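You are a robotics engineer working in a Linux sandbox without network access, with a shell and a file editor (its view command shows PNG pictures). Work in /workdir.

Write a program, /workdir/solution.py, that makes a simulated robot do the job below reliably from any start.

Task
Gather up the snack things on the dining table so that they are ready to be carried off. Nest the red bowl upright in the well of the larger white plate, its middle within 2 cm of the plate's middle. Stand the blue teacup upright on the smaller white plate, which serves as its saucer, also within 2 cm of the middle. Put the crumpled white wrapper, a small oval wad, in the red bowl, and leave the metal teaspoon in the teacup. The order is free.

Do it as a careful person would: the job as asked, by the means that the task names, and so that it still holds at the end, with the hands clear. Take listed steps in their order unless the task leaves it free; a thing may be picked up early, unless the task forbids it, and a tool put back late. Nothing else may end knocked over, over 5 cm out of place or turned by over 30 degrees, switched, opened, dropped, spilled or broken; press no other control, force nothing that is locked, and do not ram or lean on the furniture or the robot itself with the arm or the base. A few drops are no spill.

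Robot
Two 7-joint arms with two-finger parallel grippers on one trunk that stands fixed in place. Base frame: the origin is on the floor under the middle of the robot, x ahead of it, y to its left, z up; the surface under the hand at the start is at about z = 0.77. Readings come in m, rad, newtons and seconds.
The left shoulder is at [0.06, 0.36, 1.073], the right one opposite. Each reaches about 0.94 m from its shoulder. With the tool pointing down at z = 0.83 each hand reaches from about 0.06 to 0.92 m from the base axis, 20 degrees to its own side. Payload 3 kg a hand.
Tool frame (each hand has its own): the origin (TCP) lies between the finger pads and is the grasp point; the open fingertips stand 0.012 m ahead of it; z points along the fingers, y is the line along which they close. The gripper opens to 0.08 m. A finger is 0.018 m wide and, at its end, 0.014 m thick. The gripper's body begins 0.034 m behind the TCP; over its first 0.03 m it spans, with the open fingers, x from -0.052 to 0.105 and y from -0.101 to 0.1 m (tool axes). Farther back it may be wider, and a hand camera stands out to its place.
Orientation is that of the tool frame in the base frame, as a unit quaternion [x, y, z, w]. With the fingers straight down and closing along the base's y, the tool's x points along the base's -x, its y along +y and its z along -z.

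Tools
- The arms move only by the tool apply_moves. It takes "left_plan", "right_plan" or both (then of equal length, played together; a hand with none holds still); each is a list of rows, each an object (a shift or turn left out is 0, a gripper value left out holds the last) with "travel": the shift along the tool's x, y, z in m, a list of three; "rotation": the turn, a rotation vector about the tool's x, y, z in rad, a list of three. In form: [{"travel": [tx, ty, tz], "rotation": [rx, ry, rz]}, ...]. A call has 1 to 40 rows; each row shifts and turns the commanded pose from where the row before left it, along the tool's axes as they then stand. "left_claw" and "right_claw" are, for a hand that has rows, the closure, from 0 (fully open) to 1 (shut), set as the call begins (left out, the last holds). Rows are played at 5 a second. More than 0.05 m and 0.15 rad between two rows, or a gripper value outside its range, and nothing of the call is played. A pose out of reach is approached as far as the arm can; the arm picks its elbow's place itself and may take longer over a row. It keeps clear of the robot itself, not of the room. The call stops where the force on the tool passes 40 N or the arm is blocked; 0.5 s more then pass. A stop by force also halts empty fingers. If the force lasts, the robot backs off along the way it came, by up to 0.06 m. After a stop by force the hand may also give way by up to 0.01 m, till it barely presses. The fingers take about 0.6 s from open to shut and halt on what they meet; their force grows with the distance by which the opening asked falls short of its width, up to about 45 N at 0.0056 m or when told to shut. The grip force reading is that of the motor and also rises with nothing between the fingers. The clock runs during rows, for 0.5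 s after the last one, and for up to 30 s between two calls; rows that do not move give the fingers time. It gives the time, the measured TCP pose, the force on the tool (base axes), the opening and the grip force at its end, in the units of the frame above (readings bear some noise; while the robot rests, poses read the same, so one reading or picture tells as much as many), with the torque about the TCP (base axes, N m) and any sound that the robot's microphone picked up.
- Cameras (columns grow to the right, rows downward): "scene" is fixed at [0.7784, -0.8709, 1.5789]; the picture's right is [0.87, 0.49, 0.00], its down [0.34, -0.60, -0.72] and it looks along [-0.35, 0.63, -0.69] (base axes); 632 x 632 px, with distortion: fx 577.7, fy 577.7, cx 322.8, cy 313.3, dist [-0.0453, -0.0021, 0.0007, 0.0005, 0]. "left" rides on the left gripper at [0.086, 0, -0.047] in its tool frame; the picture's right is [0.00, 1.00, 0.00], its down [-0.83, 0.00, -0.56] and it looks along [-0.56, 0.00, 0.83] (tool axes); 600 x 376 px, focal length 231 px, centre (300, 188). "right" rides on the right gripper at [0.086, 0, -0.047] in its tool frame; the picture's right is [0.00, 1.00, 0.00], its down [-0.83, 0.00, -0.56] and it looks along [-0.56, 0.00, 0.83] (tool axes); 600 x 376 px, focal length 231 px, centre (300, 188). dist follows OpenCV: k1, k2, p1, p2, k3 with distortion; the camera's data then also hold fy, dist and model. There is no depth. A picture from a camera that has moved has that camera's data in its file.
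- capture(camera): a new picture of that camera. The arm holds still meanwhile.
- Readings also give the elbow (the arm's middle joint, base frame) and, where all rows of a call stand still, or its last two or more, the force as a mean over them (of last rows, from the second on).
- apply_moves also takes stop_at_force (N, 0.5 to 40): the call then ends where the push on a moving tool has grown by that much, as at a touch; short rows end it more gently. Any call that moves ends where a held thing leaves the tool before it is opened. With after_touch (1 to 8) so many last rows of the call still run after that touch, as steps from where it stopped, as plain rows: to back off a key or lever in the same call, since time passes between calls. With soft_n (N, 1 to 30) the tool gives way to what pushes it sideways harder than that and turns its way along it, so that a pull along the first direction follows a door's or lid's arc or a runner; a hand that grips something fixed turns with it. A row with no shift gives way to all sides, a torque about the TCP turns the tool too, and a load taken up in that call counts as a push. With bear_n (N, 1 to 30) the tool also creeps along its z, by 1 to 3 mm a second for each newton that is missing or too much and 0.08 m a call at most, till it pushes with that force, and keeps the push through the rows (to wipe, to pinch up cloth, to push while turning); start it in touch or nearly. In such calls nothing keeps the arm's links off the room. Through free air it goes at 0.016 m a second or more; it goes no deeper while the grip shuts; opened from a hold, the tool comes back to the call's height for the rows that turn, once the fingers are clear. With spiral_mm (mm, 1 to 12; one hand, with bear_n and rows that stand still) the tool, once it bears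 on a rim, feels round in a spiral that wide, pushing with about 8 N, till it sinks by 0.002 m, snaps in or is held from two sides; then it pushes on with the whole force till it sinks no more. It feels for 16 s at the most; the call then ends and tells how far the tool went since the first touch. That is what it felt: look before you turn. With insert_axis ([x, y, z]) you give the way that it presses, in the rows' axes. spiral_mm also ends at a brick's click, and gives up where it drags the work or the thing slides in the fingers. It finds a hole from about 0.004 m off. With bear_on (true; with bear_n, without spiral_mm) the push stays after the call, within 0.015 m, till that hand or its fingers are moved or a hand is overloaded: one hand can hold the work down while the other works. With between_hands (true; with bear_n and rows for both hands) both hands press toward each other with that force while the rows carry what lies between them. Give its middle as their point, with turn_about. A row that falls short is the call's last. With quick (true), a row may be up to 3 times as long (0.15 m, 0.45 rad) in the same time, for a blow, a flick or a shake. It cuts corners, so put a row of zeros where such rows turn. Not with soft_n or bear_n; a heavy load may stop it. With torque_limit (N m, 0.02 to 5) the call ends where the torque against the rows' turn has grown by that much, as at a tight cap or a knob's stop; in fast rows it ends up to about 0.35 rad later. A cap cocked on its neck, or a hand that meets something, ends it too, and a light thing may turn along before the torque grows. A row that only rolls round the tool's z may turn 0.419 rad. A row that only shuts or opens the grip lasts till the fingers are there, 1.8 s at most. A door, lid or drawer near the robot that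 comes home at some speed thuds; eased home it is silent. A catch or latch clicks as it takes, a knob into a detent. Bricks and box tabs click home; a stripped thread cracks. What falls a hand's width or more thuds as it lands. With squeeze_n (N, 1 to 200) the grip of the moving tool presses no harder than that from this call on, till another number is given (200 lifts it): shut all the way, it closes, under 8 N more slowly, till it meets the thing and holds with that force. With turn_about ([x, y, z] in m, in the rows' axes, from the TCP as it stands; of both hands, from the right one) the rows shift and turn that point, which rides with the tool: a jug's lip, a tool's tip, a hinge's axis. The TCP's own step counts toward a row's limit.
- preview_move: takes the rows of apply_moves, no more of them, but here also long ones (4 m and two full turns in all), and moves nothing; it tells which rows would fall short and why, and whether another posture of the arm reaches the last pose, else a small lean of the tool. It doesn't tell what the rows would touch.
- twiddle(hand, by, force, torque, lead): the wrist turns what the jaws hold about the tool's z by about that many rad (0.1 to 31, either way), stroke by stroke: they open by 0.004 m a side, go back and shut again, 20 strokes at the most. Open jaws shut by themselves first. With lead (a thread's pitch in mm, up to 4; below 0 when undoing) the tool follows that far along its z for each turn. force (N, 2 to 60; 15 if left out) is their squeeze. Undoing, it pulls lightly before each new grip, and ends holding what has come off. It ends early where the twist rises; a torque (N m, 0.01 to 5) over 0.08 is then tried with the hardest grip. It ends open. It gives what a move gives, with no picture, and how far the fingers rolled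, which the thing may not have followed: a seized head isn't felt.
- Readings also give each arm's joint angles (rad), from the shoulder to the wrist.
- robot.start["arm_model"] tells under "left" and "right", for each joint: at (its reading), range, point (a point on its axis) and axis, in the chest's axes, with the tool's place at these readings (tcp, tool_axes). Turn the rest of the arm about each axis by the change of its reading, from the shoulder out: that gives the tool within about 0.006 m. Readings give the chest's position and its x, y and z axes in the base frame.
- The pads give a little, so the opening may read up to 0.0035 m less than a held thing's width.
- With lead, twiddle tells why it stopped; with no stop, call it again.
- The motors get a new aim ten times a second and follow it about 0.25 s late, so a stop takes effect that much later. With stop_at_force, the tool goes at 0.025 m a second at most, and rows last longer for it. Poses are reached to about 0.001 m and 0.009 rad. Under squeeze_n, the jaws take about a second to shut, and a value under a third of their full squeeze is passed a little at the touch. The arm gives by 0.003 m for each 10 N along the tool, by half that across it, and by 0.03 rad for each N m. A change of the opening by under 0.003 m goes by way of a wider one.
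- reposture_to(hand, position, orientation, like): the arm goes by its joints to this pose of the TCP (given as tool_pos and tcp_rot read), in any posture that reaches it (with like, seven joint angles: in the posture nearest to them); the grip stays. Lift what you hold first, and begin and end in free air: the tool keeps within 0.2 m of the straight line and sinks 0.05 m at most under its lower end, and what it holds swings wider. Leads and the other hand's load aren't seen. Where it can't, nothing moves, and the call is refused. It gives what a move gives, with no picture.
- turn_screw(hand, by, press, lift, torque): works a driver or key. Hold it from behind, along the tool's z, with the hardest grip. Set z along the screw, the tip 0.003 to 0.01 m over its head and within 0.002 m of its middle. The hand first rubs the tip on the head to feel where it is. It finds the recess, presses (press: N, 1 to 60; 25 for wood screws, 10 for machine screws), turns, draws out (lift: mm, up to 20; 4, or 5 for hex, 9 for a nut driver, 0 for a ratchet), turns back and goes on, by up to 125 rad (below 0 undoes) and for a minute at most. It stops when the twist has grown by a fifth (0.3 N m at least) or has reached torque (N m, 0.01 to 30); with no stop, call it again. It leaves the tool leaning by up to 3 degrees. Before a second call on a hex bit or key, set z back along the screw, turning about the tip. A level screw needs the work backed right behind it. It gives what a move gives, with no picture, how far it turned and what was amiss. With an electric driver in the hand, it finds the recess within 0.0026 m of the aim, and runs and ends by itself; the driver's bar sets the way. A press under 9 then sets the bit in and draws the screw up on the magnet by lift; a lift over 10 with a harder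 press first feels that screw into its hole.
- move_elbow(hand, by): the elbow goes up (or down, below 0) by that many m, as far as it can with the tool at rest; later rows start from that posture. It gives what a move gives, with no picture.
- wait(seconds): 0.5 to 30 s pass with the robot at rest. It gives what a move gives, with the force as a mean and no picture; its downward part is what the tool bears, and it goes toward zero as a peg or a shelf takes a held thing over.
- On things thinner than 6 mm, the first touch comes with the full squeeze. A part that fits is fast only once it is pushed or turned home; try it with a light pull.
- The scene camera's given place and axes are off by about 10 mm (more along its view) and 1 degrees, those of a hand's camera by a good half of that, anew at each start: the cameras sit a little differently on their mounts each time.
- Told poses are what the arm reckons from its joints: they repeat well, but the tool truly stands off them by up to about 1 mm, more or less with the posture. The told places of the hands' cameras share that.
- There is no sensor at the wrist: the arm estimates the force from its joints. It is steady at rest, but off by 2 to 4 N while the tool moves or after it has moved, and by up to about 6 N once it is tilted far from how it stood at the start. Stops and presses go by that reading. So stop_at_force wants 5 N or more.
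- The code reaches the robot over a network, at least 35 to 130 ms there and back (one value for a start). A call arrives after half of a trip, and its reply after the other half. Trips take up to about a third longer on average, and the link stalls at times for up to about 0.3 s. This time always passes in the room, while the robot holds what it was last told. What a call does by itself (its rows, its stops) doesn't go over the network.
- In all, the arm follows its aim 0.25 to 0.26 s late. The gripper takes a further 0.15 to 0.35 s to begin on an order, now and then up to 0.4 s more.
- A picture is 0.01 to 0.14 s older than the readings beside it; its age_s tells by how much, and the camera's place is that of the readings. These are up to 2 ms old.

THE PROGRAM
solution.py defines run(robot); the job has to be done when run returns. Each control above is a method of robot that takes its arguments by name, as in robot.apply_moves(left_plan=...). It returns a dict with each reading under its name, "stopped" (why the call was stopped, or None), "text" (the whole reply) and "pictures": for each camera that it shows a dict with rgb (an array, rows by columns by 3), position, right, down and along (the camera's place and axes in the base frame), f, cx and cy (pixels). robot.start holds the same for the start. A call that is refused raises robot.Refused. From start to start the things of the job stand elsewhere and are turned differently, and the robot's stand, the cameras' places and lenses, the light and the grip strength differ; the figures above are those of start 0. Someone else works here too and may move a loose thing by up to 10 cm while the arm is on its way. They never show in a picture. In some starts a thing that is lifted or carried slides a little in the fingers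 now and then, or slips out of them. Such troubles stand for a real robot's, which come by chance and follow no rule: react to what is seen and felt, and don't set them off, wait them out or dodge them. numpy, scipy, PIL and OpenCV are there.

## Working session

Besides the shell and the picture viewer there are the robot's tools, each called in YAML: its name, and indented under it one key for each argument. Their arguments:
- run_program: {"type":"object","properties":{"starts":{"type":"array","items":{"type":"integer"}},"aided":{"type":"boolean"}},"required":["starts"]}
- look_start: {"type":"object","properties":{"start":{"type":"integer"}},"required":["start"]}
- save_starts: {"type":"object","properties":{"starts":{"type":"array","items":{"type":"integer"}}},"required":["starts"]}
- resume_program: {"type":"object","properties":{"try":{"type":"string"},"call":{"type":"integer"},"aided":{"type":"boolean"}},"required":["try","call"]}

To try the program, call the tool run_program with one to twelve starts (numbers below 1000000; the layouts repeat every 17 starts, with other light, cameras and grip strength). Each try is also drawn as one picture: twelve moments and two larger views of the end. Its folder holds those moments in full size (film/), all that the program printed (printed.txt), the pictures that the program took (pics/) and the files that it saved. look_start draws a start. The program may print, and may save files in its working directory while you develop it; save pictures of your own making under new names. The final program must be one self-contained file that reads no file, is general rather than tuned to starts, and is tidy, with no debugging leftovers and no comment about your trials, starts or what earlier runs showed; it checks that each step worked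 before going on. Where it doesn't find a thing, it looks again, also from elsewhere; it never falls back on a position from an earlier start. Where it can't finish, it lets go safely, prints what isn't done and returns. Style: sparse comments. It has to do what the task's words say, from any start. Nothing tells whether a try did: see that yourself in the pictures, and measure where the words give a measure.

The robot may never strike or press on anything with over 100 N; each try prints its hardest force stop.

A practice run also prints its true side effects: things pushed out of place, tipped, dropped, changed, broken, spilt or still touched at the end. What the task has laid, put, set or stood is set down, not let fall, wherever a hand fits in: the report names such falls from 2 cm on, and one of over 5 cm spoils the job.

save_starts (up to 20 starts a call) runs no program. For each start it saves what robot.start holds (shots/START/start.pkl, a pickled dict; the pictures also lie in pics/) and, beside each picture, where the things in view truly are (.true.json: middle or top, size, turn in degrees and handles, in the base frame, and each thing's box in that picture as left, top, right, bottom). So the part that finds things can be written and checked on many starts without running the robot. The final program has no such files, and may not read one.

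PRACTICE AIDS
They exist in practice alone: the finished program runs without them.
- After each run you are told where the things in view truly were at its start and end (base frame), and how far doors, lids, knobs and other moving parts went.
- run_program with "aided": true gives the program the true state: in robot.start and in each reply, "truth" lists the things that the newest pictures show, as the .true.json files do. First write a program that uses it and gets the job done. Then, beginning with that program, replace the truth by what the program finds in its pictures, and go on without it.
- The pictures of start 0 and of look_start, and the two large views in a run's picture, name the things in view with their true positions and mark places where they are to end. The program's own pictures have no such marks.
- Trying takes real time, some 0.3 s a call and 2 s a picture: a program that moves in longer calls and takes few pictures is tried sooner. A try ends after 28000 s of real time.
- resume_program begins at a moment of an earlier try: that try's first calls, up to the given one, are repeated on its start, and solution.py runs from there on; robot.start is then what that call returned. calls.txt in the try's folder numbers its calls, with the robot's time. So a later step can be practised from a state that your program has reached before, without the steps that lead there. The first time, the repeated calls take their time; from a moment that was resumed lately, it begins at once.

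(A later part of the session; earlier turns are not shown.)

run_program:
  starts: [2012,2013,2014,2015,2016,2017,2018,2019,2020,2021,2022,2023]
  aided: true

```text
start 2012: the program ran to its end; ended at 204 s after 144 calls; force stops 0; side effects: none; picture: runs/023_start2012/film.png
truly, at the start (base frame, m): stoneware bowl middle [0.66, -0.05, 0.801], turned 0.0 degrees; dinner plate middle [0.362, -0.074, 0.782], turned -179.0 degrees; teacup middle [0.34, -0.488, 0.801], turned 90.0 degrees; dessert plate middle [0.51, -0.59, 0.78], turned 0.0 degrees; crumpled wrapper middle [0.568, -0.206, 0.785], turned -64.0 degrees; teaspoon middle [0.529, -0.311, 0.777], turned -166.0 degrees; holiday card box middle [0.764, -0.252, 0.814], turned 12.0 degrees; padded mailer middle [0.763, -0.359, 0.871], turned 25.0 degrees
truly, at the end (base frame, m): stoneware bowl middle [0.363, -0.076, 0.806], turned -4.0 degrees; dinner plate middle [0.362, -0.074, 0.782], turned -179.0 degrees; teacup middle [0.517, -0.584, 0.806], turned 74.0 degrees; dessert plate middle [0.51, -0.59, 0.78], turned 0.0 degrees; crumpled wrapper middle [0.354, -0.071, 0.813], turned -56.0 degrees; teaspoon middle [0.547, -0.586, 0.831], turned -164.0 degrees; padded mailer middle [0.763, -0.359, 0.871], turned 25.0 degrees; card file box middle [0.709, -0.469, 0.812], turned 12.0 degrees

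start 2013: the program ran to its end; ended at 181 s after 129 calls; force stops 1, the hardest at 40 N; side effects: none; picture: runs/023_start2013/film.png
truly, at the start (base frame, m): stoneware bowl middle [0.71, -0.05, 0.801], turned 0.0 degrees; dinner plate middle [0.465, -0.091, 0.782], turned -78.0 degrees; teacup middle [0.39, -0.488, 0.801], turned 90.0 degrees; dessert plate middle [0.56, -0.59, 0.78], turned 0.0 degrees; crumpled wrapper middle [0.6, -0.299, 0.785], turned -16.0 degrees; teaspoon middle [0.398, -0.298, 0.777], turned -167.0 degrees
truly, at the end (base frame, m): stoneware bowl middle [0.462, -0.085, 0.806], turned 7.0 degrees; dinner plate middle [0.465, -0.091, 0.782], turned -78.0 degrees; teacup middle [0.557, -0.584, 0.806], turned 93.0 degrees; dessert plate middle [0.56, -0.59, 0.78], turned 0.0 degrees; crumpled wrapper middle [0.462, -0.085, 0.814], turned -15.0 degrees; teaspoon middle [0.589, -0.588, 0.83], turned -165.0 degrees

start 2014: the program ran to its end; ended at 177 s after 128 calls; force stops 0; side effects: none; picture: runs/023_start2014/film.png
truly, at the start (base frame, m): stoneware bowl middle [0.66, 0.0, 0.801], turned 0.0 degrees; dinner plate middle [0.451, -0.02, 0.782], turned 3.0 degrees; teacup middle [0.34, -0.438, 0.801], turned 90.0 degrees; dessert plate middle [0.51, -0.54, 0.78], turned 0.0 degrees; crumpled wrapper middle [0.551, -0.279, 0.785], turned 168.0 degrees; teaspoon middle [0.316, -0.241, 0.777], turned 52.0 degrees
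truly, at the end (base frame, m): stoneware bowl middle [0.452, -0.021, 0.806], turned -1.0 degrees; dinner plate middle [0.451, -0.02, 0.782], turned 3.0 degrees; teacup middle [0.517, -0.534, 0.806], turned 71.0 degrees; dessert plate middle [0.51, -0.54, 0.78], turned 0.0 degrees; crumpled wrapper middle [0.453, -0.019, 0.81], turned 173.0 degrees; teaspoon middle [0.515, -0.579, 0.83], turned 91.0 degrees; padded mailer middle [0.763, -0.309, 0.871], turned 25.0 degrees; card file box middle [0.709, -0.419, 0.812], turned 12.0 degrees

start 2015: the program ran to its end; ended at 168 s after 127 calls; force stops 0; side effects: none; picture: runs/023_start2015/film.png
truly, at the start (base frame, m): stoneware bowl middle [0.71, 0.0, 0.801], turned 0.0 degrees; dinner plate middle [0.455, -0.046, 0.782], turned 84.0 degrees; teacup middle [0.373, -0.406, 0.801], turned 90.0 degrees; dessert plate middle [0.56, -0.54, 0.78], turned 0.0 degrees; crumpled wrapper middle [0.518, -0.341, 0.785], turned 0.0 degrees; teaspoon middle [0.461, -0.252, 0.777], turned -17.0 degrees; card file box middle [0.759, -0.419, 0.812], turned 12.0 degrees; padded mailer middle [0.813, -0.309, 0.871], turned 25.0 degrees
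truly, at the end (base frame, m): stoneware bowl middle [0.452, -0.042, 0.806], turned 6.0 degrees; dinner plate middle [0.455, -0.046, 0.782], turned 84.0 degrees; teacup middle [0.564, -0.534, 0.806], turned 76.0 degrees; dessert plate middle [0.56, -0.54, 0.78], turned 0.0 degrees; crumpled wrapper middle [0.451, -0.044, 0.81], turned -2.0 degrees; teaspoon middle [0.529, -0.537, 0.83], turned -16.0 degrees

start 2016: the program ran to its end; ended at 165 s after 128 calls; force stops 0; side effects: none; picture: runs/023_start2016/film.png
truly, at the start (base frame, m): stoneware bowl middle [0.71, 0.0, 0.801], turned 0.0 degrees; dinner plate middle [0.443, -0.059, 0.782], turned 180.0 degrees; teacup middle [0.354, -0.371, 0.801], turned 90.0 degrees; dessert plate middle [0.56, -0.54, 0.78], turned 0.0 degrees; crumpled wrapper middle [0.511, -0.29, 0.785], turned 93.0 degrees; teaspoon middle [0.431, -0.29, 0.777], turned 91.0 degrees; glasses case middle [0.35, -0.812, 0.839], turned 19.0 degrees; holiday card box middle [0.814, -0.202, 0.814], turned 12.0 degrees; file folder middle [0.329, -0.853, 0.812], turned 12.0 degrees; card file box middle [0.759, -0.419, 0.812], turned 12.0 degrees
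truly, at the end (base frame, m): stoneware bowl middle [0.438, -0.053, 0.806], turned 11.0 degrees; dinner plate middle [0.443, -0.059, 0.782], turned 180.0 degrees; teacup middle [0.562, -0.534, 0.806], turned 89.0 degrees; dessert plate middle [0.56, -0.54, 0.78], turned 0.0 degrees; crumpled wrapper middle [0.441, -0.053, 0.81], turned 112.0 degrees; teaspoon middle [0.56, -0.579, 0.83], turned 90.0 degrees

start 2017: the program ran to its end; ended at 177 s after 128 calls; force stops 0; side effects: none; picture: runs/023_start2017/film.png
truly, at the start (base frame, m): stoneware bowl middle [0.71, 0.0, 0.801], turned 0.0 degrees; dinner plate middle [0.444, -0.026, 0.782], turned 24.0 degrees; teacup middle [0.39, -0.438, 0.801], turned 90.0 degrees; dessert plate middle [0.56, -0.54, 0.78], turned 0.0 degrees; crumpled wrapper middle [0.496, -0.304, 0.785], turned 43.0 degrees; teaspoon middle [0.38, -0.29, 0.777], turned 90.0 degrees
truly, at the end (base frame, m): stoneware bowl middle [0.44, -0.021, 0.806], turned 10.0 degrees; dinner plate middle [0.444, -0.026, 0.782], turned 24.0 degrees; teacup middle [0.559, -0.536, 0.806], turned 76.0 degrees; dessert plate middle [0.56, -0.54, 0.78], turned 0.0 degrees; crumpled wrapper middle [0.442, -0.023, 0.81], turned 38.0 degrees; teaspoon middle [0.555, -0.58, 0.83], turned 91.0 degrees

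start 2018: the program ran to its end; ended at 168 s after 127 calls; force stops 0; side effects: none; picture: runs/023_start2018/film.png
truly, at the start (base frame, m): stoneware bowl middle [0.71, 0.0, 0.801], turned 0.0 degrees; dinner plate middle [0.48, -0.07, 0.782], turned 0.0 degrees; teacup middle [0.39, -0.438, 0.801], turned 90.0 degrees; dessert plate middle [0.56, -0.54, 0.78], turned 0.0 degrees; crumpled wrapper middle [0.574, -0.349, 0.785], turned 0.0 degrees; teaspoon middle [0.443, -0.257, 0.777], turned -19.0 degrees
truly, at the end (base frame, m): stoneware bowl middle [0.477, -0.066, 0.806], turned 10.0 degrees; dinner plate middle [0.48, -0.07, 0.782], turned 0.0 degrees; teacup middle [0.558, -0.536, 0.806], turned 76.0 degrees; dessert plate middle [0.56, -0.54, 0.78], turned 0.0 degrees; crumpled wrapper middle [0.477, -0.068, 0.81], turned 0.0 degrees; teaspoon middle [0.524, -0.54, 0.83], turned -17.0 degrees

start 2019: the program ran to its end; ended at 190 s after 147 calls; force stops 0; side effects: none; picture: runs/023_start2019/film.png
truly, at the start (base frame, m): stoneware bowl middle [0.71, 0.0, 0.801], turned 0.0 degrees; dinner plate middle [0.457, -0.023, 0.782], turned 23.0 degrees; teacup middle [0.363, -0.433, 0.801], turned 90.0 degrees; dessert plate middle [0.56, -0.54, 0.78], turned 0.0 degrees; crumpled wrapper middle [0.56, -0.274, 0.785], turned -171.0 degrees; teaspoon middle [0.4, -0.248, 0.777], turned 14.0 degrees; holiday card box middle [0.814, -0.202, 0.814], turned 12.0 degrees
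truly, at the end (base frame, m): stoneware bowl middle [0.453, -0.018, 0.806], turned 7.0 degrees; dinner plate middle [0.457, -0.023, 0.782], turned 23.0 degrees; teacup middle [0.565, -0.535, 0.806], turned 74.0 degrees; dessert plate middle [0.56, -0.54, 0.78], turned 0.0 degrees; crumpled wrapper middle [0.455, -0.019, 0.81], turned -176.0 degrees; teaspoon middle [0.529, -0.546, 0.83], turned 2.0 degrees
spoon: a move was stopped in row 12 (right hand): the held thing left the tool

start 2020: the program ran to its end; ended at 165 s after 128 calls; force stops 0; side effects: none; picture: runs/023_start2020/film.png
truly, at the start (base frame, m): stoneware bowl middle [0.66, 0.0, 0.801], turned 0.0 degrees; dinner plate middle [0.43, -0.07, 0.782], turned 0.0 degrees; teacup middle [0.34, -0.438, 0.801], turned 90.0 degrees; dessert plate middle [0.51, -0.54, 0.78], turned 0.0 degrees; crumpled wrapper middle [0.403, -0.315, 0.785], turned -153.0 degrees; teaspoon middle [0.334, -0.23, 0.777], turned 1.0 degrees; holiday card box middle [0.764, -0.202, 0.814], turned 12.0 degrees
truly, at the end (base frame, m): stoneware bowl middle [0.43, -0.07, 0.806], turned -1.0 degrees; dinner plate middle [0.43, -0.07, 0.782], turned 0.0 degrees; teacup middle [0.517, -0.533, 0.806], turned 70.0 degrees; dessert plate middle [0.51, -0.54, 0.78], turned 0.0 degrees; crumpled wrapper middle [0.43, -0.068, 0.809], turned -154.0 degrees; teaspoon middle [0.477, -0.545, 0.832], turned -2.0 degrees; padded mailer middle [0.763, -0.309, 0.871], turned 25.0 degrees; card file box middle [0.709, -0.419, 0.812], turned 12.0 degrees

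start 2021: the program ran to its end; ended at 180 s after 128 calls; force stops 0; side effects: none; picture: runs/023_start2021/film.png
truly, at the start (base frame, m): stoneware bowl middle [0.71, 0.0, 0.801], turned 0.0 degrees; dinner plate middle [0.478, -0.03, 0.782], turned -179.0 degrees; teacup middle [0.398, -0.353, 0.801], turned 90.0 degrees; dessert plate middle [0.56, -0.54, 0.78], turned 0.0 degrees; crumpled wrapper middle [0.529, -0.379, 0.785], turned -158.0 degrees; teaspoon middle [0.527, -0.252, 0.777], turned -166.0 degrees; card file box middle [0.759, -0.419, 0.812], turned 12.0 degrees; padded mailer middle [0.813, -0.309, 0.871], turned 25.0 degrees
truly, at the end (base frame, m): stoneware bowl middle [0.476, -0.027, 0.806], turned 5.0 degrees; dinner plate middle [0.478, -0.03, 0.782], turned -179.0 degrees; teacup middle [0.565, -0.534, 0.806], turned 76.0 degrees; dessert plate middle [0.56, -0.54, 0.78], turned 0.0 degrees; crumpled wrapper middle [0.475, -0.023, 0.81], turned -147.0 degrees; teaspoon middle [0.586, -0.569, 0.831], turned 134.0 degrees

start 2022: the program ran to its end; ended at 178 s after 136 calls; force stops 0; side effects: none; picture: runs/023_start2022/film.png
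truly, at the start (base frame, m): stoneware bowl middle [0.71, 0.0, 0.801], turned 0.0 degrees; dinner plate middle [0.48, -0.07, 0.782], turned 0.0 degrees; teacup middle [0.408, -0.435, 0.801], turned 90.0 degrees; dessert plate middle [0.56, -0.54, 0.78], turned 0.0 degrees; crumpled wrapper middle [0.56, -0.344, 0.785], turned 54.0 degrees; teaspoon middle [0.403, -0.284, 0.777], turned -101.0 degrees
truly, at the end (base frame, m): stoneware bowl middle [0.482, -0.069, 0.806], turned 2.0 degrees; dinner plate middle [0.48, -0.07, 0.782], turned 0.0 degrees; teacup middle [0.56, -0.536, 0.806], turned 86.0 degrees; dessert plate middle [0.56, -0.54, 0.78], turned 0.0 degrees; crumpled wrapper middle [0.487, -0.072, 0.811], turned 62.0 degrees; teaspoon middle [0.568, -0.518, 0.829], turned -106.0 degrees
bowl: the bowl is not where it was

start 2023: the program ran to its end; ended at 240 s after 176 calls; force stops 0; side effects: none; picture: runs/023_start2023/film.png
truly, at the start (base frame, m): stoneware bowl middle [0.66, -0.05, 0.801], turned 0.0 degrees; dinner plate middle [0.411, -0.105, 0.782], turned -160.0 degrees; teacup middle [0.34, -0.488, 0.801], turned 90.0 degrees; dessert plate middle [0.51, -0.59, 0.78], turned 0.0 degrees; crumpled wrapper middle [0.538, -0.372, 0.785], turned -4.0 degrees; teaspoon middle [0.338, -0.356, 0.777], turned -47.0 degrees; glasses case middle [0.3, -0.862, 0.839], turned 19.0 degrees; card file box middle [0.709, -0.469, 0.812], turned 12.0 degrees; padded mailer middle [0.763, -0.359, 0.871], turned 25.0 degrees
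truly, at the end (base frame, m): stoneware bowl middle [0.411, -0.103, 0.806], turned 2.0 degrees; dinner plate middle [0.411, -0.105, 0.782], turned -160.0 degrees; teacup middle [0.517, -0.584, 0.806], turned 67.0 degrees; dessert plate middle [0.51, -0.59, 0.78], turned 0.0 degrees; crumpled wrapper middle [0.41, -0.105, 0.81], turned -6.0 degrees; teaspoon middle [0.489, -0.57, 0.831], turned -46.0 degrees; padded mailer middle [0.763, -0.359, 0.871], turned 25.0 degrees; card file box middle [0.709, -0.469, 0.812], turned 12.0 degrees
wrapper: a move was stopped in row 2 (right hand): the held thing left the tool
wrapper: a move was stopped in row 2 (right hand): the held thing left the tool
wrapper: a move was stopped in row 1 (right hand): the held thing left the tool
```

```bash
cd /workdir && cat src/d_arm.py src/e_plan.py src/f_scene.py
```

```text
# ---------------------------------------------------------------- arm

def plan_rows(start, poses):
    rows = []
    for pose in poses:
        step = np.linalg.inv(start) @ pose
        rows.append({"travel": step[:3, 3].tolist(),
                     "rotation": Rotation.from_matrix(step[:3, :3]).as_rotvec().tolist()})
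        start = pose
    return rows


class Arm:
    def __init__(self, robot, side):
        self.robot, self.side = robot, side
        self.reading = robot.start

    @property
    def pose(self):
        pose = frame(self.reading[self.side + "_tool_pos"])
        pose[:3, :3] = Rotation.from_quat(self.reading[self.side + "_tcp_rot"]).as_matrix()
        return pose

    @property
    def opening(self):
        return self.reading[self.side + "_gripper_width"]

    @property
    def squeeze(self):
        return self.reading[self.side + "_grasp_force"]

    @property
    def holds(self):
        return self.opening > 0.0012 and self.squeeze > 1.5

    def play(self, rows, opening=None, **options):
        """Plays the rows; gives the reason if they were stopped."""
        if opening is not None:
            options[self.side + "_claw"] = float(np.clip(1 - opening / FULL_OPEN, 0, 1))
        for first in range(0, len(rows), 40):
            try:
                self.reading = self.robot.apply_moves(**{self.side + "_plan": rows[first:first + 40]}, **options)
            except self.robot.Refused as refusal:
                raise Setback(f"a move was refused: {refusal}") from None
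            if self.reading["stopped"]:
                return self.reading["stopped"]
        return None

    def move(self, *poses, step=0.045, ease=False, opening=None):
        path = along([self.pose, *poses], step, 8, ease)
        stopped = self.play(plan_rows(self.pose, path + path[-1:]), opening)
        if stopped:
            raise Setback(f"a move was {stopped.split(';')[0]}")
        if np.linalg.norm(self.pose[:3, 3] - poses[-1][:3, 3]) > 0.008:
            raise Setback("the arm fell short of its goal")

    def feel(self, goal, beyond=0.0):
        """Goes slowly to the goal and creeps on down until it touches; gives the height left."""
        near = raised(goal, 0.003)
        path = along([self.pose, near, near], 0.004, 2) + along([near, raised(goal, -beyond)], 0.0006, 2)
        self.play(plan_rows(self.pose, path), stop_at_force=6)
        return self.pose[2, 3] - goal[2, 3]

    def grip(self, opening, squeeze=200):
        self.play([{"travel": [0, 0, 0]}] * 3, opening, squeeze_n=squeeze)

    def reaches(self, *poses):
        rows = plan_rows(self.pose, along([self.pose, *poses], 0.3, 50))
        try:
            reply = self.robot.preview_move(**{self.side + "_plan": rows[:40]})
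        except self.robot.Refused:
            return False
        return self.side + " hand would fall short" not in reply


# ---------------------------------------------------------------- grasps and ways

TIP_GAP = 0.0019
SPOON_DIP = 40


class Grasp:
    """Where the hand takes a thing, in the thing's frame, and where it holds it once the jaws have lined it up.

    A grasp that is not firm only serves to shift the thing into the open.
    """

    def __init__(self, name, pose, opening, cost, firm=True, hold=None):
        self.name, self.pose, self.opening, self.cost, self.firm = name, pose, opening, cost, firm
        self.hold = pose if hold is None else hold


def rim_grasps(name):
    depth = 0.013
    (r0, z0), (r1, z1) = PROFILE[name][-2:]
    slope = (r1 - r0) / (z1 - z0)
    for angle, flip, pitch, narrow in itertools.product(range(0, 360, 15), (0, 180), (0, 15, -12, 30), (False, True)):
        wall = frame(yaw=angle) @ frame((r1 - slope * depth, 0, z1 - depth), 90, 0, np.degrees(np.arctan(slope)))
        yield Grasp(name, wall @ tool((0, 0, 0), flip, pitch), 0.021 if narrow else 0.034, abs(pitch) / 15 + 1.5 * narrow)


def wrapper_grasps():
    for x, skew, flip, pitch in itertools.product(
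            (0, 0.01, -0.01, 0.02, -0.02, 0.03, -0.03), range(-30, 31, 10), (0, 180), (0, 10, -10, 20, -17, -23, 30, 40)):
        pose = tool((x, 0, 0), flip + skew, pitch)
        pose = raised(pose, TIP_GAP - lowest(finger_boxes(FULL_OPEN), pose))
        cost = (x / 0.012) ** 2 + (skew / 12) ** 2 + abs(pitch) / 20
        yield Grasp("wrapper", pose, FULL_OPEN, cost, firm=abs(x) <= 0.01 and abs(skew) <= 10)


def pinch(x, flip, pitch, skew=0):
    """A hand whose fingertips are just off the ground on either side of the spoon at x."""
    pose = tool((0, 0, 0), flip, pitch)
    tips = apply(pose, np.array([(-0.009, 0, 0.012), (0.009, 0, 0.012)]))
    weights = np.exp(-tips[:, 2] / 0.003)
    return frame((x, 0, 0), skew) @ shifted(pose, (-weights @ tips[:, 0] / weights.sum(), 0, TIP_GAP - tips[:, 2].min()))


def spoon_grasps():
    for x, (flip, pitch), opening in itertools.product(
            (-0.030, -0.038), [(180, p) for p in (25, 15, 5)] + [(0, p) for p in (-10, 0, 10, 20)], (0.03, 0.022)):
        yield Grasp("spoon", pinch(x, flip, pitch), opening, 0.5 * (flip == 0) + abs(x + 0.03) / 0.03 + (0.03 - opening) / 0.02)
    for x, flip, pitch, skew in itertools.product((0.005, -0.01, -0.025), (0, 180), (0, 15, -17, 30, 42), (0, 25, -25, 45, -45)):
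        yield Grasp("spoon", pinch(x, flip, pitch, skew), 0.026 + abs(skew) / 2200, (skew / 25) ** 2 + abs(pitch) / 25,
                    firm=False, hold=pinch(x, flip, pitch))


def grasps(name):
    return list(wrapper_grasps() if name == "wrapper" else spoon_grasps() if name == "spoon" else rim_grasps(name))


def resting_poses(name, holder):
    """Poses, each with a cost, in which a thing may be let go on or in its holder."""
    for yaw in range(0, 360, 15):
        foot = frame(holder[:3, 3], yaw)
        if name == "spoon":
            yield 0.0, foot @ frame((0.022, 0, 0.021), 0, SPOON_DIP) @ frame(-SPOON_TIP)
        elif name == "wrapper":
            for pitch, height in itertools.product((0, 12, -12, 24, -24), (0.046, 0.051)):
                yield abs(pitch) / 20 + (height - 0.046) / 0.008, foot @ frame((0, 0, height), 0, pitch) @ frame((0, 0, -WRAPPER_HALF[2]))
        else:
            yield 0.0, raised(foot @ frame(-MIDDLE[name]), PROFILE[HOLDER[name]][0][1])


def crowding(gap, wanted):
    """Cost of a gap that is smaller than wanted; infinite where things touch."""
    return np.inf if gap <= 0 else 4 * max(0.0, 1 - gap / wanted) ** 2


def cheapest(options, further_costs, count):
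    """The best of the (cost, option) pairs; the further costs are worked out only as far as they matter."""
    best = []
    for cost, option in sorted(options, key=lambda pair: pair[0]):
        limit = best[-1][0] if len(best) == count else np.inf
        if cost >= limit:
            break
        for further in further_costs(option):
            cost += further
            if cost >= limit:
                break
        else:
            best = sorted(best + [(cost, option)], key=lambda pair: pair[0])[:count]
    return best


class Obstacles:
    def __init__(self, points, table=0.0):
        self.points, self.table = points, table
        self.tree = cKDTree(points)

    def near(self, pose, radius):
        return self.points[np.linalg.norm(self.points - pose[:3, 3], axis=1) < radius]

    def body_gap(self, pose):
        return min(box_gap(HAND_BOXES, pose, self.near(backed(pose, 0.1), 0.25)), lowest(HAND_BOXES, pose) - self.table + 0.008)

    def finger_gap(self, pose, opening):
        return box_gap(finger_boxes(opening), pose, self.near(pose, 0.11))

    def gap(self, points, limit=0.04):
        return min(np.min(self.tree.query(points, distance_upper_bound=limit)[0]), limit)

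    def path_gap(self, poses, opening, load):
        gap = 0.04
        for pose in along(poses, 0.015, 8):
            gap = min(gap, self.body_gap(pose), self.finger_gap(pose, opening))
            if load is not None:
                points = apply(pose, load)
                gap = min(gap, self.gap(points), points[:, 2].min() - self.table)
            if gap <= 0:
                break
        return gap

    def route(self, start, goal, opening, load):
        """The lowest way over that keeps clear, or else the clearest."""
        wanted = min(0.02, *(self.path_gap([p, p], opening, load) - 0.003 for p in (start, goal)))
        top = max(start[2, 3], goal[2, 3])
        routes = [[goal]] + [[raised(start, z - start[2, 3]), raised(goal, z - goal[2, 3]), goal]
                             for z in top + np.array([0, 0.012, 0.025, 0.04, 0.06, 0.09, 0.13])]
        gaps = []
        for route in routes:
            gaps.append(self.path_gap([start] + route, opening, load))
            if gaps[-1] >= max(wanted, 0.002):
                return route
        return routes[int(np.argmax(np.maximum(gaps, 0) + 1e-4 * np.arange(len(gaps))))]


# ---------------------------------------------------------------- what is where

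NEEDED = {"plate": 0.45, "saucer": 0.45, "bowl": 0.5, "cup": 0.55, "wrapper": 0.6, "spoon": 0.43}
NEEDED_INSIDE = 0.3
TUCKS_UNDER = {"wrapper": 0.016, "spoon": 0.028}  # how far each fits under a plate's rim


def merit(sighting):
    return sighting.score * min(1.0, sighting.shown / (0.15 + 0.35 * len(sighting.sights)))


class Scene:
    """The things' poses, as far as the pictures have shown them."""

    def __init__(self, views, wood, mount, table):
        self.wood, self.mount, self.table = wood, mount, table
        self.things, self.inside, self.lifted = {}, set(), None
        for view in views:
            view.settle(mount, wood)
        plates = {name: self.things[name] for name in RING if self.find(views, name)}
        self.room, self.china = Room(table, views, plates), china_warmth(views, plates)
        for name in VESSELS + RIDERS:
            self.find(views, name)
        self.carve(views)

    def group(self, name):
        """A thing and what lies in it."""
        return [name] + [inner for inner in self.inside if HOLDER[inner] == name]

    def note(self, name, pose):
        for inner in self.group(name)[1:]:
            self.things[inner] = pose @ np.linalg.inv(self.things[name]) @ self.things[inner]
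        self.things[name] = pose

    def standing(self, without=()):
        without = [*without, *self.group(self.lifted)]
        return {name: pose for name, pose in self.things.items() if name not in without}

    def cloud(self, names):
        return np.vstack([NOTHING] + [apply(self.things[name], SURFACE[name]) for name in names])

    def load(self, grasp):
        return apply(np.linalg.inv(self.things[grasp.name] @ grasp.hold), self.cloud(self.group(grasp.name)))

    def obstacles(self, without=(), wary=True):
        clutter = [self.room.sure, self.room.maybe] if wary else [self.room.sure]
        things = [self.cloud([name]) - (0, 0, 0.004 * (name in RING)) for name in self.standing(without)]
        return Obstacles(np.vstack(clutter + things), self.table)

    def carve(self, views):
        for view in views:
            self.room.carve(view, self.standing())
        self.room.update()

    def sights(self, views, name):
        others = self.standing([name])
        if name == "wrapper":
            for view in views:
                view.mark_paper(others, self.china)
        return [(view, view.nearest(self.cloud(others))) for view in views]

    def level(self, pose):
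        return frame((*pose[:2, 3], self.table), heading(pose))

    def ground(self, points):
        """The height of the table or the plate under each point."""
        height = np.zeros(len(points))
        for plate in set(RING) & set(self.things):
            radius = np.hypot(*(points - self.things[plate][:3, 3])[:, :2].T)
            height = np.maximum(height, np.interp(radius, *np.transpose(PROFILE[plate]), right=0))
        return self.table + height

    def settled(self, name, pose):
        """The pose in which a thing lies there, on the table or on a plate."""
        pose, shape = self.level(pose), SURFACE[name]
        ground = self.ground(apply(pose, shape)) - self.table
        steps = np.linspace(-0.5, 0.5, 41)
        slopes = grid(steps, np.zeros(1) if name == "spoon" else steps, 0).reshape(-1, 3)
        lifts = (ground - shape[:, 2] + shape[:, 2].min() - slopes @ shape.T).max(axis=1)
        best = np.argmin(lifts + slopes @ shape.mean(axis=0) + 0.002 * np.linalg.norm(slopes, axis=1))
        pitch, roll, _ = np.degrees(np.arctan(slopes[best]))
        return pose @ frame((0, 0, lifts[best]), 0, -pitch, roll)

    def meets_plate(self, name, pose):
        return name not in RING and self.settled(name, pose)[2, 3] > self.table + 0.003

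    def overlap(self, name, pose):
        """How far a thing at this pose reaches in over or under a plate's rim."""
        points = apply(pose, SURFACE[name])
        return max(PROFILE[plate][-1][0] - np.hypot(*(points - self.things[plate][:3, 3])[:, :2].T).min()
                   for plate in set(RING) & set(self.things))

    def match(self, sights, name, pose):
        flat = fitted(sights, name, self.level(pose), level_spread(name, 0.005))
        if not self.meets_plate(name, flat.pose):
            return flat
        for shift in (0.006, 0.004, 0.002):
            propped = fitted(sights, name, self.settled(name, pose), level_spread(name, shift))
            pose = propped.pose
        if name in VESSELS:
            return propped if merit(propped) > merit(flat) - 0.1 else flat
        leaning = propped
        for shift in (0.006, 0.004) if name == "spoon" and len(sights) > 1 else ():
            leaning = fitted(sights, name, leaning.pose, [shift, shift, 1.5 * shift, 25 * shift, 20 * shift, 12 * shift], leaning.pose)
        if merit(leaning) > merit(propped) + 0.05:
            propped = leaning
        return propped if self.overlap(name, flat.pose) > TUCKS_UNDER[name] else max(flat, propped, key=merit)

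    def needed(self, name, pose):
        return NEEDED[name] * (0.75 if name in RIDERS and self.meets_plate(name, pose) else 1)

    def find_loose(self, views, name, anywhere=False):
        sights, last = self.sights(views, name), self.things.get(name)
        area = WORK_AREA if anywhere or last is None or name not in RIDERS else last[:2, 3] + [[-0.22], [0.22]]
        taken = [pose for other, pose in self.standing([name]).items() if other in VESSELS and name not in RING]
        rough = [fitted([sight], name, self.settled(name, pose) if name in RIDERS else pose, level_spread(name, 0.005), rounds=4)
                 for sight in sights for pose in candidates(sight[0], name, self.table, 7 if name == "spoon" else 4, area)]
        rough = [Sighting(sights, name, s.pose) for s in rough]
        rough = [s.pose for s in sorted(rough, key=merit, reverse=True) if all(apart(s.pose, pose) > 0.04 for pose in taken)]
        starts = rough[:4] + ([] if last is None or name in self.inside else [last])
        found = [s for s in (self.match(sights, name, pose) for pose in starts) if merit(s) >= self.needed(name, s.pose)]
        if not found:
            return False
        pose = max(found, key=lambda s: merit(s) - (0 if last is None else 0.3 * apart(s.pose, last))).pose
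        if name in VESSELS and last is not None:
            pose = pose @ frame(yaw=heading(last) - heading(pose))
        if name == "cup":
            for view, nearest in sights:
                pose = handle_turned(view, pose, nearest)
        self.inside.discard(name)
        self.note(name, pose)
        return True

    def find_inside(self, views, name, margin=0.0):
        holder = HOLDER[name]
        if not self.find_loose(views, holder):
            return False
        sighting = nested(self.sights(views, name), name, self.things[holder])
        if merit(sighting) < NEEDED_INSIDE + margin:
            return False
        self.inside.add(name)
        self.things[name] = sighting.pose
        return True

    def find(self, views, name, anywhere=False):
        """Looks for a thing in these pictures and notes where it is."""
        if name in self.inside:
            return self.find_inside(views, name) or self.find_loose(views, name, anywhere)
        if name == "spoon" and self.is_near(name, "cup", 0.08) and self.find_inside(views, name, margin=0.08):
            return True
        return self.find_loose(views, name, anywhere) or (name in RIDERS and self.find_inside(views[-1:], name))

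    def is_gone(self, view, name):
        """Whether the picture shows a thing's place without the thing."""
        sighting = fitted(self.sights([view], name), name, self.things[name], level_spread(name, 0.002), rounds=4)
        return sighting.shown > 0.25 and sighting.score < 0.7 * self.needed(name, self.things[name])

    def refresh(self, view, without):
        for name in self.standing([*without, *self.inside]):
            if self.is_gone(view, name):
                self.find_loose([view], name)

    def is_near(self, name, other, within):
        return {name, other} <= set(self.things) and apart(self.things[name], self.things[other]) < within

    def off_centre(self, vessel):
        return apart(self.things[vessel] @ frame(MIDDLE[vessel]), self.things[HOLDER[vessel]])

    def is_propped(self, name):
        return self.things[name][2, 3] > self.table + 0.003

    def adapted(self, grasp):
        """The grasp, rolled and raised so that the fingertips follow a plate's slopes."""
        thing, middle = self.things[grasp.name], SURFACE[grasp.name].mean(axis=0)
        tips = apply(grasp.pose, corners(finger_boxes(grasp.opening)[::len(FINGER_BOXES)]).reshape(-1, 3))
        slack = 0.0085 if grasp.name == "wrapper" else np.interp(grasp.hold[0, 3], SPOON_X, SPOON_UNDER) + 0.0005
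        for roll in (0, 10, -10, 20, -20):
            turned = thing @ frame(middle, roll=roll) @ frame(-middle)
            lift = max(0.0, (self.ground(apply(turned, tips)) - apply(turned, tips)[:, 2]).max() + TIP_GAP)
            if lift < slack:
                change = np.linalg.inv(thing) @ raised(turned, lift)
                cost = grasp.cost + abs(roll) / 25 + 2.5 * lift / slack
                yield Grasp(grasp.name, change @ grasp.pose, grasp.opening, cost, grasp.firm, change @ grasp.hold)

    def free_poses(self, name):
        """Poses on the bare table, each with a cost, that leave room for the hand all round."""
        thing, others = self.level(self.things[name]), self.standing(self.group(name))
        low = Obstacles(self.obstacles(self.group(name)).points * (1, 1, 0))
        tall = Obstacles(np.vstack([self.room.sure, self.cloud(set(others) - set(RING))]) * (1, 1, 0))
        radius = np.hypot(*SURFACE[name][:, :2].T).max()
        for spot in grid(np.arange(0.26, 0.74, 0.02), np.arange(-0.66, 0.04, 0.02), 0).reshape(-1, 3):
            pose = frame(spot + (0, 0, self.table), heading(thing))
            cost = crowding(low.gap(spot, 0.2) - radius, 0.025) + crowding(tall.gap(spot, 0.2) - radius, 0.09)
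            if np.isfinite(cost) and self.room.from_edge(spot) > radius:
                yield from ((cost + apart(pose, thing) / 0.15 + abs(yaw) / 90, pose @ frame(yaw=yaw)) for yaw in (0, 45, -45, 90, -90))
```

```bash
cd /workdir && cat src/g_job.py src/dev2.py
```

```text
# ---------------------------------------------------------------- the job

REST = tool((0.40, -0.32, 1.10), 30)
HOVER = 0.085
CENTRED = 0.016
SLIDE = 0.02  # how far a thing may slide down in the fingers and still be held
SURVEY = [  # x and y of the point looked at; the camera's distance; the hand's yaw and pitch
    (0.52, -0.50, 0.42, -60, 30), (0.50, -0.42, 0.44, 0, 5), (0.56, -0.10, 0.40, 0, 25),
    (0.50, -0.15, 0.38, 100, 10), (0.56, -0.28, 0.40, 180, 30), (0.50, -0.45, 0.40, 150, 2),
    (0.42, -0.20, 0.36, 120, 25), (0.62, -0.05, 0.36, 60, 20), (0.50, -0.56, 0.36, 30, 20), (0.38, -0.38, 0.38, -30, 15),
]
HELD_WIDTH = {"cup": (0.0015, 0.010), "bowl": (0.0015, 0.012), "wrapper": (0.034, 0.066), "spoon": (0.0012, 0.012)}
CLEARANCE = {"plate": 0.005, "saucer": 0.005, "bowl": 0.005, "cup": 0.025, None: 0.03}
RELEASE = {"cup": 0.02, "bowl": 0.02, "wrapper": 0.014, "spoon": 0.018}


class Job:
    def __init__(self, robot):
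        self.robot = robot
        self.arm = Arm(robot, "right")
        self.scene = None
        self.held, self.sag = None, 0.0
        self.missed = set()
        self.moves = dict.fromkeys(HOLDER, 0)
        self.done = dict.fromkeys(HOLDER, False)

    # ---- looking

    @property
    def load(self):
        return self.scene.load(self.held) if self.held else None

    def look(self):
        view = View(self.robot.capture(camera="right")["pictures"]["right"], self.arm.pose, self.arm.opening, self.load)
        if self.scene:
            view.settle(self.scene.mount, self.scene.wood)
        return view

    def tour(self):
        for x, y, distance, yaw, pitch in SURVEY:
            pose = viewpoint(np.array([x, y, TABLE_Z]), distance, yaw, pitch)
            if self.arm.reaches(pose):
                self.travel(pose)
                yield self.look()

    def survey(self):
        views, seat = [], None
        for view in itertools.chain(self.tour(), self.tour()):
            views = views[-7:] + [view]
            seat = calibrate(views, wood_colour(views)) if len(views) >= 6 else None
            if seat:
                break
        if not seat:
            raise Setback("the plates were not seen well enough to measure by")
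        self.scene = Scene(views, wood_colour(views), *seat)

    def close_looks(self, name):
        """Pictures of a thing's last known place from several sides."""
        others = self.scene.obstacles([name, HOLDER.get(name) if name in self.scene.inside else None, *self.scene.group(name)])
        eyes = []

        def drawbacks(pose):
            eye = apply(pose, CAMERA)
            yield sum(5 * max(0, 1 - np.linalg.norm(eye - other) / 0.16) for other in eyes)
            yield 4 - others.gap(np.linspace(target, eye, 13)[3:], 0.06) / 0.015

        for distance in (0.27, 0.29, 0.34, 0.30):
            target = self.scene.cloud([name]).mean(axis=0)
            poses = [viewpoint(target, distance, yaw, pitch) for yaw in range(-90, 200, 30) for pitch in (0, 10, 22, 32)]
            options = [(2 * effort(self.arm.pose, pose) + abs(tilt(pose) - 28) / 20, pose) for pose in poses]
            for _, pose in cheapest(options, drawbacks, 10):
                if self.arm.reaches(pose):
                    self.travel(pose)
                    eyes.append(apply(pose, CAMERA))
                    yield self.look()
                    break

    def inspect(self, name, expected):
        """Looks closely until a thing is found beyond doubt; gives the pictures that show it."""
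        scene, earlier = self.scene, None
        for view in self.close_looks(name):
            if earlier and scene.find([earlier, view], name):
                return [earlier, view]
            if scene.find([view], name):
                pose = scene.things[name]
                # A flat thing on or under a plate's rim, or in a new place, takes a second picture.
                if name not in RIDERS or name in scene.inside or (
                        expected is not None and apart(pose, expected) < 0.03 and not scene.meets_plate(name, pose)):
                    return [view]
            earlier = view
        return None

    def locate(self, name):
        """Finds a thing afresh, at its last known place or anywhere else; gives the pictures that show it."""
        scene, known = self.scene, dict(self.scene.things)
        views = self.inspect(name, known[name]) if name in known else None
        for view in () if views else self.tour():
            views = scene.find([view], name, anywhere=True) and self.inspect(name, None)
            if views:
                break
        if not views:
            scene.inside.discard(name)
            scene.things = known
            raise Blocked(f"the {name} is nowhere to be seen")
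        scene.refresh(views[-1], [name])
        scene.carve(views)
        return views

    def confirm(self, name):
        if self.scene.is_gone(self.look(), name):
            raise Setback(f"the {name} is not where it was")

    def is_placed(self, name):
        scene, holder = self.scene, HOLDER[name]
        if holder not in scene.things:
            self.locate(holder)
        views = self.locate(name)
        if name not in VESSELS:
            return name in scene.inside
        if scene.is_near(name, holder, 0.1) and not scene.find(views, holder):
            self.locate(holder)
        return scene.off_centre(name) < (0.012 if self.moves[name] < 3 else CENTRED)

    def still_stands(self):
        """Whether a look from the rest pose shows the vessels still in the middle of their plates."""
        self.travel(REST)
        view, scene = self.look(), self.scene
        return all(scene.off_centre(name) < CENTRED and not scene.is_gone(view, name) and not scene.is_gone(view, HOLDER[name])
                   for name in VESSELS)

    # ---- choosing

    def ranked_grasps(self, name, firm, wary):
        thing = self.scene.things[name]
        own, others = Obstacles(self.scene.cloud([name])), self.scene.obstacles([name], wary)

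        def tightness(grasp):
            way = [backed(thing @ grasp.pose, distance) for distance in (0, 0.025, 0.055, HOVER)]
            yield crowding(own.finger_gap(way[0], grasp.opening) - 0.002, 0.004)
            yield crowding(own.body_gap(way[0]) - 0.002, 0.006)
            yield crowding(min(others.finger_gap(pose, grasp.opening) for pose in way[:2]) - 0.001, 0.008)
            yield crowding(min(others.body_gap(pose) for pose in way) - 0.003, 0.025)

        choices = [grasp for grasp in grasps(name) if grasp.firm or not firm]
        if name in RIDERS and self.scene.is_propped(name):
            choices = [variant for grasp in choices for variant in self.scene.adapted(grasp)]
        return cheapest([(grasp.cost + effort(self.arm.pose, thing @ grasp.pose), grasp) for grasp in choices], tightness, 12)

    def ranked_places(self, grasp, start, holder, wary, count):
        """Hand poses for letting go in the holder or, with none, on the table; the best first."""
        scene, name = self.scene, grasp.name
        own, others = Obstacles(scene.cloud([holder] if holder else [])), scene.obstacles([holder, *scene.group(name)], wary)
        opening, load = (self.arm.opening if self.held else sum(HELD_WIDTH[name]) / 2) + RELEASE[name], scene.load(grasp)

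        def tightness(pose):
            yield crowding(own.finger_gap(pose, opening) - 0.002, 0.004)
            yield crowding(own.body_gap(pose) - 0.002, 0.008)
            yield crowding(others.gap(apply(pose, load)) - 0.004, 0.004)
            yield crowding(min(others.body_gap(way) for way in (pose, backed(pose, 0.05))) - 0.003, 0.03)

        rests = resting_poses(name, scene.things[holder]) if holder else sorted(scene.free_poses(name), key=lambda pair: pair[0])[:150]
        return cheapest([(cost + effort(start, rest @ grasp.hold), rest @ grasp.hold) for cost, rest in rests], tightness, count)

    def over(self, grasp, place, holder):
        """The pose above a place at which the load just clears the holder's rim; the spoon is still level there."""
        if holder == "cup":
            place = place @ np.linalg.inv(grasp.hold) @ frame(SPOON_TIP, 0, -SPOON_DIP) @ frame(-1.1 * SPOON_TIP) @ grasp.hold
        rim = self.scene.cloud([holder])[:, 2].max() if holder else self.scene.table
        low = min(apply(place, self.scene.load(grasp))[:, 2].min(), lowest(finger_boxes(FULL_OPEN / 2), place))
        return raised(place, rim + CLEARANCE[holder] + self.sag - low)

    def choose_grasp(self, name, holder, wary):
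        plans = []
        for cost, grasp in self.ranked_grasps(name, bool(holder), wary):
            pose = self.scene.things[name] @ grasp.pose
            plans += [(cost + more, grasp, pose, place) for more, place in self.ranked_places(grasp, pose, holder, wary, 2)]
        for _, grasp, pose, place in sorted(plans, key=lambda plan: plan[0]):
            if self.arm.reaches(backed(pose, HOVER), pose, backed(pose, 0.04), self.over(grasp, place, holder), place):
                return grasp
        return None

    def choose_place(self, holder):
        for wary in (True, False):
            for _, place in self.ranked_places(self.held, self.arm.pose, holder, wary, 6):
                if self.arm.reaches(self.over(self.held, place, holder), place):
                    return place
        raise Blocked(f"there is no room to put the {self.held.name} down")

    def lookout(self, holder, over):
        """A pose from which to check the holder's place and then go straight to the pose over it."""
        view, by_bowl = self.look(), holder == "bowl"
        sights = [(view, view.nearest(NOTHING))]
        wanted = [(self.scene.obstacles(), 0.003 if by_bowl else 0.02), (self.scene.obstacles([holder]), 0.02)]

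        def cost(pose):
            shown = Sighting(sights, holder, self.arm.pose @ np.linalg.inv(pose) @ self.scene.things[holder]).shown
            tightness = sum(crowding(others.path_gap([pose, over], self.arm.opening, self.load), gap) for others, gap in wanted)
            return (apart(pose, over) + apart(pose, self.arm.pose) + max(0, (0.6 if holder == "cup" else 0.3) - shown)
                    + tightness + (by_bowl and pose is over))

        ring = circle(0.125 if by_bowl else 0.06, 0.005 * (not by_bowl), 12)
        return min([over] + [shifted(over, shift) for shift in ring], key=cost)

    # ---- handling

    def travel(self, goal, opening=FULL_OPEN):
        if self.held:
            load = np.vstack([self.load, self.load + (0, 0, self.sag)])
            self.arm.move(*self.scene.obstacles().route(self.arm.pose, goal, self.arm.opening, load), step=0.035, ease=True)
        elif self.scene:
            self.arm.move(*self.scene.obstacles().route(self.arm.pose, goal, max(self.arm.opening, opening), None), opening=opening)
        else:
            self.arm.move(goal)

    def pick(self, grasp):
        scene, arm, name = self.scene, self.arm, grasp.name
        pose = scene.things[name] @ grasp.pose
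        self.travel(backed(pose, HOVER), grasp.opening)
        self.confirm(name)
        arm.move(backed(pose, 0.035), step=0.025)
        self.confirm(name)
        propped = scene.is_propped(name)
        by_touch = name in RIDERS and (propped or name in self.missed)
        if arm.feel(pose, 0.006 if by_touch else 0.0) > (0.007 if propped else 0.004):
            raise Setback(f"the fingers met something above the {name}")
        if name in RIDERS and arm.reading["stopped"]:
            arm.move(raised(arm.pose, 0.0008))
        if name == "wrapper":
            arm.grip(0.03, squeeze=3)
            for _ in range(3):
                arm.grip(arm.opening - 0.007, squeeze=14)
                if arm.squeeze > 3.5:
                    break
        else:
            arm.grip(0)
        if not (arm.holds and HELD_WIDTH[name][0] < arm.opening < HELD_WIDTH[name][1]):
            self.missed.add(name)
            raise Setback(f"the fingers did not close on the {name}")
        self.held, self.sag, scene.lifted = grasp, SLIDE * (name in VESSELS), name
        self.moves[name] += 1
        arm.move(raised(arm.pose, 0.008), raised(backed(arm.pose, 0.02), 0.008 + self.sag), step=0.008)

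    def put_down(self, holder):
        if not self.arm.holds:
            raise Setback(f"the {self.held.name} has slipped out")
        name, place = self.held.name, self.choose_place(holder)
        over = self.over(self.held, place, holder)
        lookout = self.lookout(holder, over) if holder else over
        self.travel(lookout)
        if lookout is not over:
            self.confirm(holder)
            self.arm.move(over, step=0.025, ease=True)
        if holder:
            self.confirm(holder)
        if holder == "cup":
            self.arm.move(raised(place, 0.015), step=0.005)
        if self.arm.feel(place, 0.004 * (name in VESSELS)) > SLIDE + 0.007:
            raise Setback(f"the {name} met something on its way down")
        if holder:
            self.confirm(holder)
        self.let_go()
        if holder in VESSELS:
            self.scene.inside.add(name)
        self.arm.move(backed(self.arm.pose, 0.06), step=0.015)

    def let_go(self):
        name, pose = self.held.name, self.arm.pose @ np.linalg.inv(self.held.hold)
        self.scene.note(name, pose if self.arm.holds else self.scene.settled(name, pose))
        opening = self.arm.opening + RELEASE[name]
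        self.held = self.scene.lifted = None
        self.arm.grip(opening)
        if self.arm.opening < opening - 0.0008:
            # Fingers that press outward on the bowl would lift it.
            self.arm.grip(self.arm.opening - 0.0035)

    def deliver(self, holder):
        """Puts the load down; rises and looks for the holder again where that goes wrong."""
        for _ in range(3):
            try:
                return self.put_down(holder)
            except Setback as setback:
                if not (self.held and self.arm.holds) or isinstance(setback, Blocked):
                    raise
                print(f"{self.held.name}: {setback}")
            self.sag = SLIDE
            self.arm.move(raised(self.arm.pose, 0.05), step=0.015)
            if holder:
                self.locate(holder)
        raise Setback(f"the {self.held.name} could not be put down")

    def bring(self, name, holders):
        """Takes a thing to the first of these places for which there is a grasp; None stands for the open table."""
        for wary, holder in itertools.product((True, False), holders):
            grasp = self.choose_grasp(name, holder, wary)
            if grasp:
                self.pick(grasp)
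                return self.deliver(holder)
        raise Blocked(f"there is no room to take the {name}")

    def free_hand(self):
        """Sets down whatever the hand still holds and draws it back."""
        arm = self.arm
        if self.held and arm.holds:
            with contextlib.suppress(Setback):
                self.deliver(None)
        if self.held and arm.holds:
            with contextlib.suppress(Setback):
                arm.feel(raised(arm.pose, self.scene.table - apply(arm.pose, self.load)[:, 2].min()), 0.004)
        with contextlib.suppress(Setback):
            if self.held:
                self.let_go()
            elif arm.squeeze > 1.5:
                arm.grip(arm.opening + 0.02)
            if arm.pose[2, 3] < TABLE_Z + 0.13:
                arm.move(backed(arm.pose, 0.05), raised(backed(arm.pose, 0.05), 0.03), step=0.015)

    def make_room(self, name, aside, within):
        """Sets aside the vessel that stands nearest to the wrapper or the spoon; tells whether there was one."""
        things = self.scene.things
        near = [vessel for vessel in VESSELS if name in RIDERS and vessel not in aside and self.scene.is_near(name, vessel, within)]
        if not near:
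            return False
        vessel = min(near, key=lambda other: apart(things[other], things[name]))
        self.done[vessel] = False
        for _ in range(3):
            try:
                self.locate(vessel)
                self.bring(vessel, [None])
                break
            except Setback as setback:
                print(f"{vessel}: {setback}")
                self.free_hand()
        aside.add(vessel)
        return True

    def see_to(self, name):
        aside, misses = set(), 0
        for tries_left in reversed(range(9)):
            moves = self.moves[name]
            try:
                self.done[name] = self.is_placed(name)
                if self.done[name] or not tries_left:
                    return
                if not (self.scene.is_propped(name) and self.make_room(name, aside, 0.125)):
                    self.bring(name, [HOLDER[name], None])
            except Setback as setback:
                print(f"{name}: {setback}")
                self.done[name] = False
                self.free_hand()
                misses = misses + 1 if self.moves[name] == moves else 0
                blocked = isinstance(setback, Blocked)
                if (blocked or misses > 2) and not self.make_room(name, aside, 0.17) and blocked:
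                    return

    def clear_left_arm(self):
        left = Arm(self.robot, "left")
        if left.pose[1, 3] < 0.3:
            with contextlib.suppress(Setback):
                left.move(raised(left.pose, 1.2 - left.pose[2, 3]), tool((0.53, 0.335, 1.2), 45))

    def work(self):
        self.clear_left_arm()
        self.survey()
        for _ in range(5):
            before = dict(self.moves)
            for name in HOLDER:
                self.see_to(name)
            if self.moves == before and all(self.done.values()) and self.still_stands():
                return

    def withdraw(self):
        self.free_hand()
        with contextlib.suppress(Setback):
            self.travel(REST)


def run(robot):
    job = Job(robot)
    try:
        job.work()
    except Exception as error:
        print(f"Stopped: {error!r}")
    job.withdraw()
    for name, holder in HOLDER.items():
        print(f"{'Done' if job.done[name] else 'NOT done'}: {name} {'on' if name in VESSELS else 'in'} the {holder}")


import pickle, time, traceback
NAMES = {'stoneware bowl': 'bowl', 'dinner plate': 'plate', 'dessert plate': 'saucer', 'teacup': 'cup', 'crumpled wrapper': 'wrapper', 'teaspoon': 'spoon'}
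LOG = []
def log(*a): LOG.append(' '.join(str(x) for x in a))
class Spy:
    def __init__(s, robot):
        s.r = robot; s.start = robot.start; s.Refused = robot.Refused; s.log = []; s.truth = {}; s.n = 0; s.job = None
        s.note(robot.start)
    def note(s, r):
        for t in r.get('truth', []):
            if t['name'] in NAMES: s.truth[NAMES[t['name']]] = t
    def __getattr__(s, k):
        def call(**kw):
            r = getattr(s.r, k)(**kw); s.n += 1
            s.note(r); s.log.append((k, kw if k != 'apply_moves' else None, {a: b for a, b in r.items() if a != 'text'}))
            if k == 'apply_moves':
                side = 'right' if 'right_plan' in kw else 'left'
                h = s.job and s.job.held; t = h and s.truth.get(h.name); rel = ''
                if t: rel = 'rel%s tilt %s' % (np.round(Rotation.from_quat(r['right_tcp_rot']).inv().apply(np.array(t['centre']) - r['right_tool_pos']) * 1000).astype(int).tolist(), t['tilt'])
                log(s.n, r['time_s'], side[0], len(kw[side + '_plan']), ' '.join('%s=%.2f' % (a[-5:], b) for a, b in kw.items() if 'plan' not in a), r[side + '_tool_pos'], 'w', r[side + '_gripper_width'], r[side + '_grasp_force'], 'F', r[side + '_force'], rel, (r['stopped'] or '')[:85], {a: b for a, b in r.items() if 'sound' in a or 'heard' in a} or '', r['left_elbow'] if side == 'left' else '')
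            if k == 'preview_move' and 'short' in r['text']: log(s.n, 'preview', r['text'][:160].replace('\n', ' '))
            if k == 'capture': log(s.n, 'capture')
            return r
        return call
def true_pose(name, t):
    c = np.array(t['centre']); p = frame([c[0], c[1], t['foot_top_z'][0]], t['yaw'])
    return p @ frame((-0.0125, 0, 0)) if name == 'cup' else p
SPY = None
def err(name, pose):
    t = SPY.truth.get(name)
    if not t: return ''
    return 'err %.1f yaw %.0f tilt %s' % (apart(pose, true_pose(name, t)) * 1000, (heading(pose) - t['yaw'] + 180) % 360 - 180, t['tilt'])
def wrap_method(cls, name, after):
    old = getattr(cls, name)
    def new(self, *a, **k):
        t = time.process_time(); r = old(self, *a, **k); after(self, r, time.process_time() - t, *a, **k); return r
    setattr(cls, name, new)
MATCH = []
wrap_method(Scene, 'match', lambda s, r, t, *a: MATCH.append('%.2f/%.1f' % (merit(r), r.shown)))
def after_find(s, r, t, views, name, anywhere=False):
    log('   FIND', name, len(views), r, MATCH, *((s.things[name][:3, 3].round(3), round(heading(s.things[name])), round(tilt(s.things[name])), err(name, s.things[name])) if r else ()), '%.1fs' % t); MATCH.clear()
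wrap_method(Scene, 'find_loose', after_find)
_nested = nested
def nested(sights, name, holder):
    r = _nested(sights, name, holder); log('   NESTED', name, '%.2f/%.1f' % (r.score, r.shown)); return r
def after_gone(s, r, t, view, name):
    g = fitted(s.sights([view], name), name, s.things[name], level_spread(name, 0.002), rounds=4)
    if g.shown > 0.1: log('   GONE?', name, r, '%.2f/%.2f' % (g.score, g.shown), 'shift %.1f' % (apart(g.pose, s.things[name]) * 1000), err(name, s.things[name]), 'z %.3f' % view.eye[2])
wrap_method(Scene, 'is_gone', after_gone)
wrap_method(Job, 'choose_grasp', lambda s, r, t, name, holder, wary: log('   GRASP', name, holder, wary, r and (coordinates(r.pose).round(3).tolist(), round(r.cost, 1), coordinates(s.scene.things[name] @ r.pose).round(2).tolist()), '%.1fs' % t))
wrap_method(Job, 'choose_place', lambda s, r, t, holder: log('   PLACE', holder, coordinates(r).round(3).tolist(), '%.1fs' % t))
wrap_method(Job, 'survey', lambda s, r, t: log('   SURVEY', round(s.scene.table, 4), (s.scene.mount[:3, 3] * 1000).round(1), len(s.scene.room.sure), len(s.scene.room.maybe), '%.1fs' % t))
wrap_method(Job, 'is_placed', lambda s, r, t, name: log('   PLACED?', name, r, '%.1f' % (apart(s.scene.things[name], s.scene.things[HOLDER[name]]) * 1000)))
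_work = Job.work
def work(self):
    try: _work(self)
    except Exception: log(traceback.format_exc()); raise
Job.work = work
_init = Job.__init__
def init(self, robot): _init(self, robot); robot.job = self
Job.__init__ = init
_print, _run = print, run
def print(*a): log('PRINT', *a); (None if str(a[0]).startswith('Done') else _print(*a))
def run(robot):
    global SPY
    SPY = Spy(robot)
    try: _run(SPY)
    except Exception: log(traceback.format_exc()); raise
    finally:
        open('log.txt', 'w').write('\n'.join(LOG) + '\n'); pickle.dump((robot.start, SPY.log), open('log.pkl', 'wb'))
```

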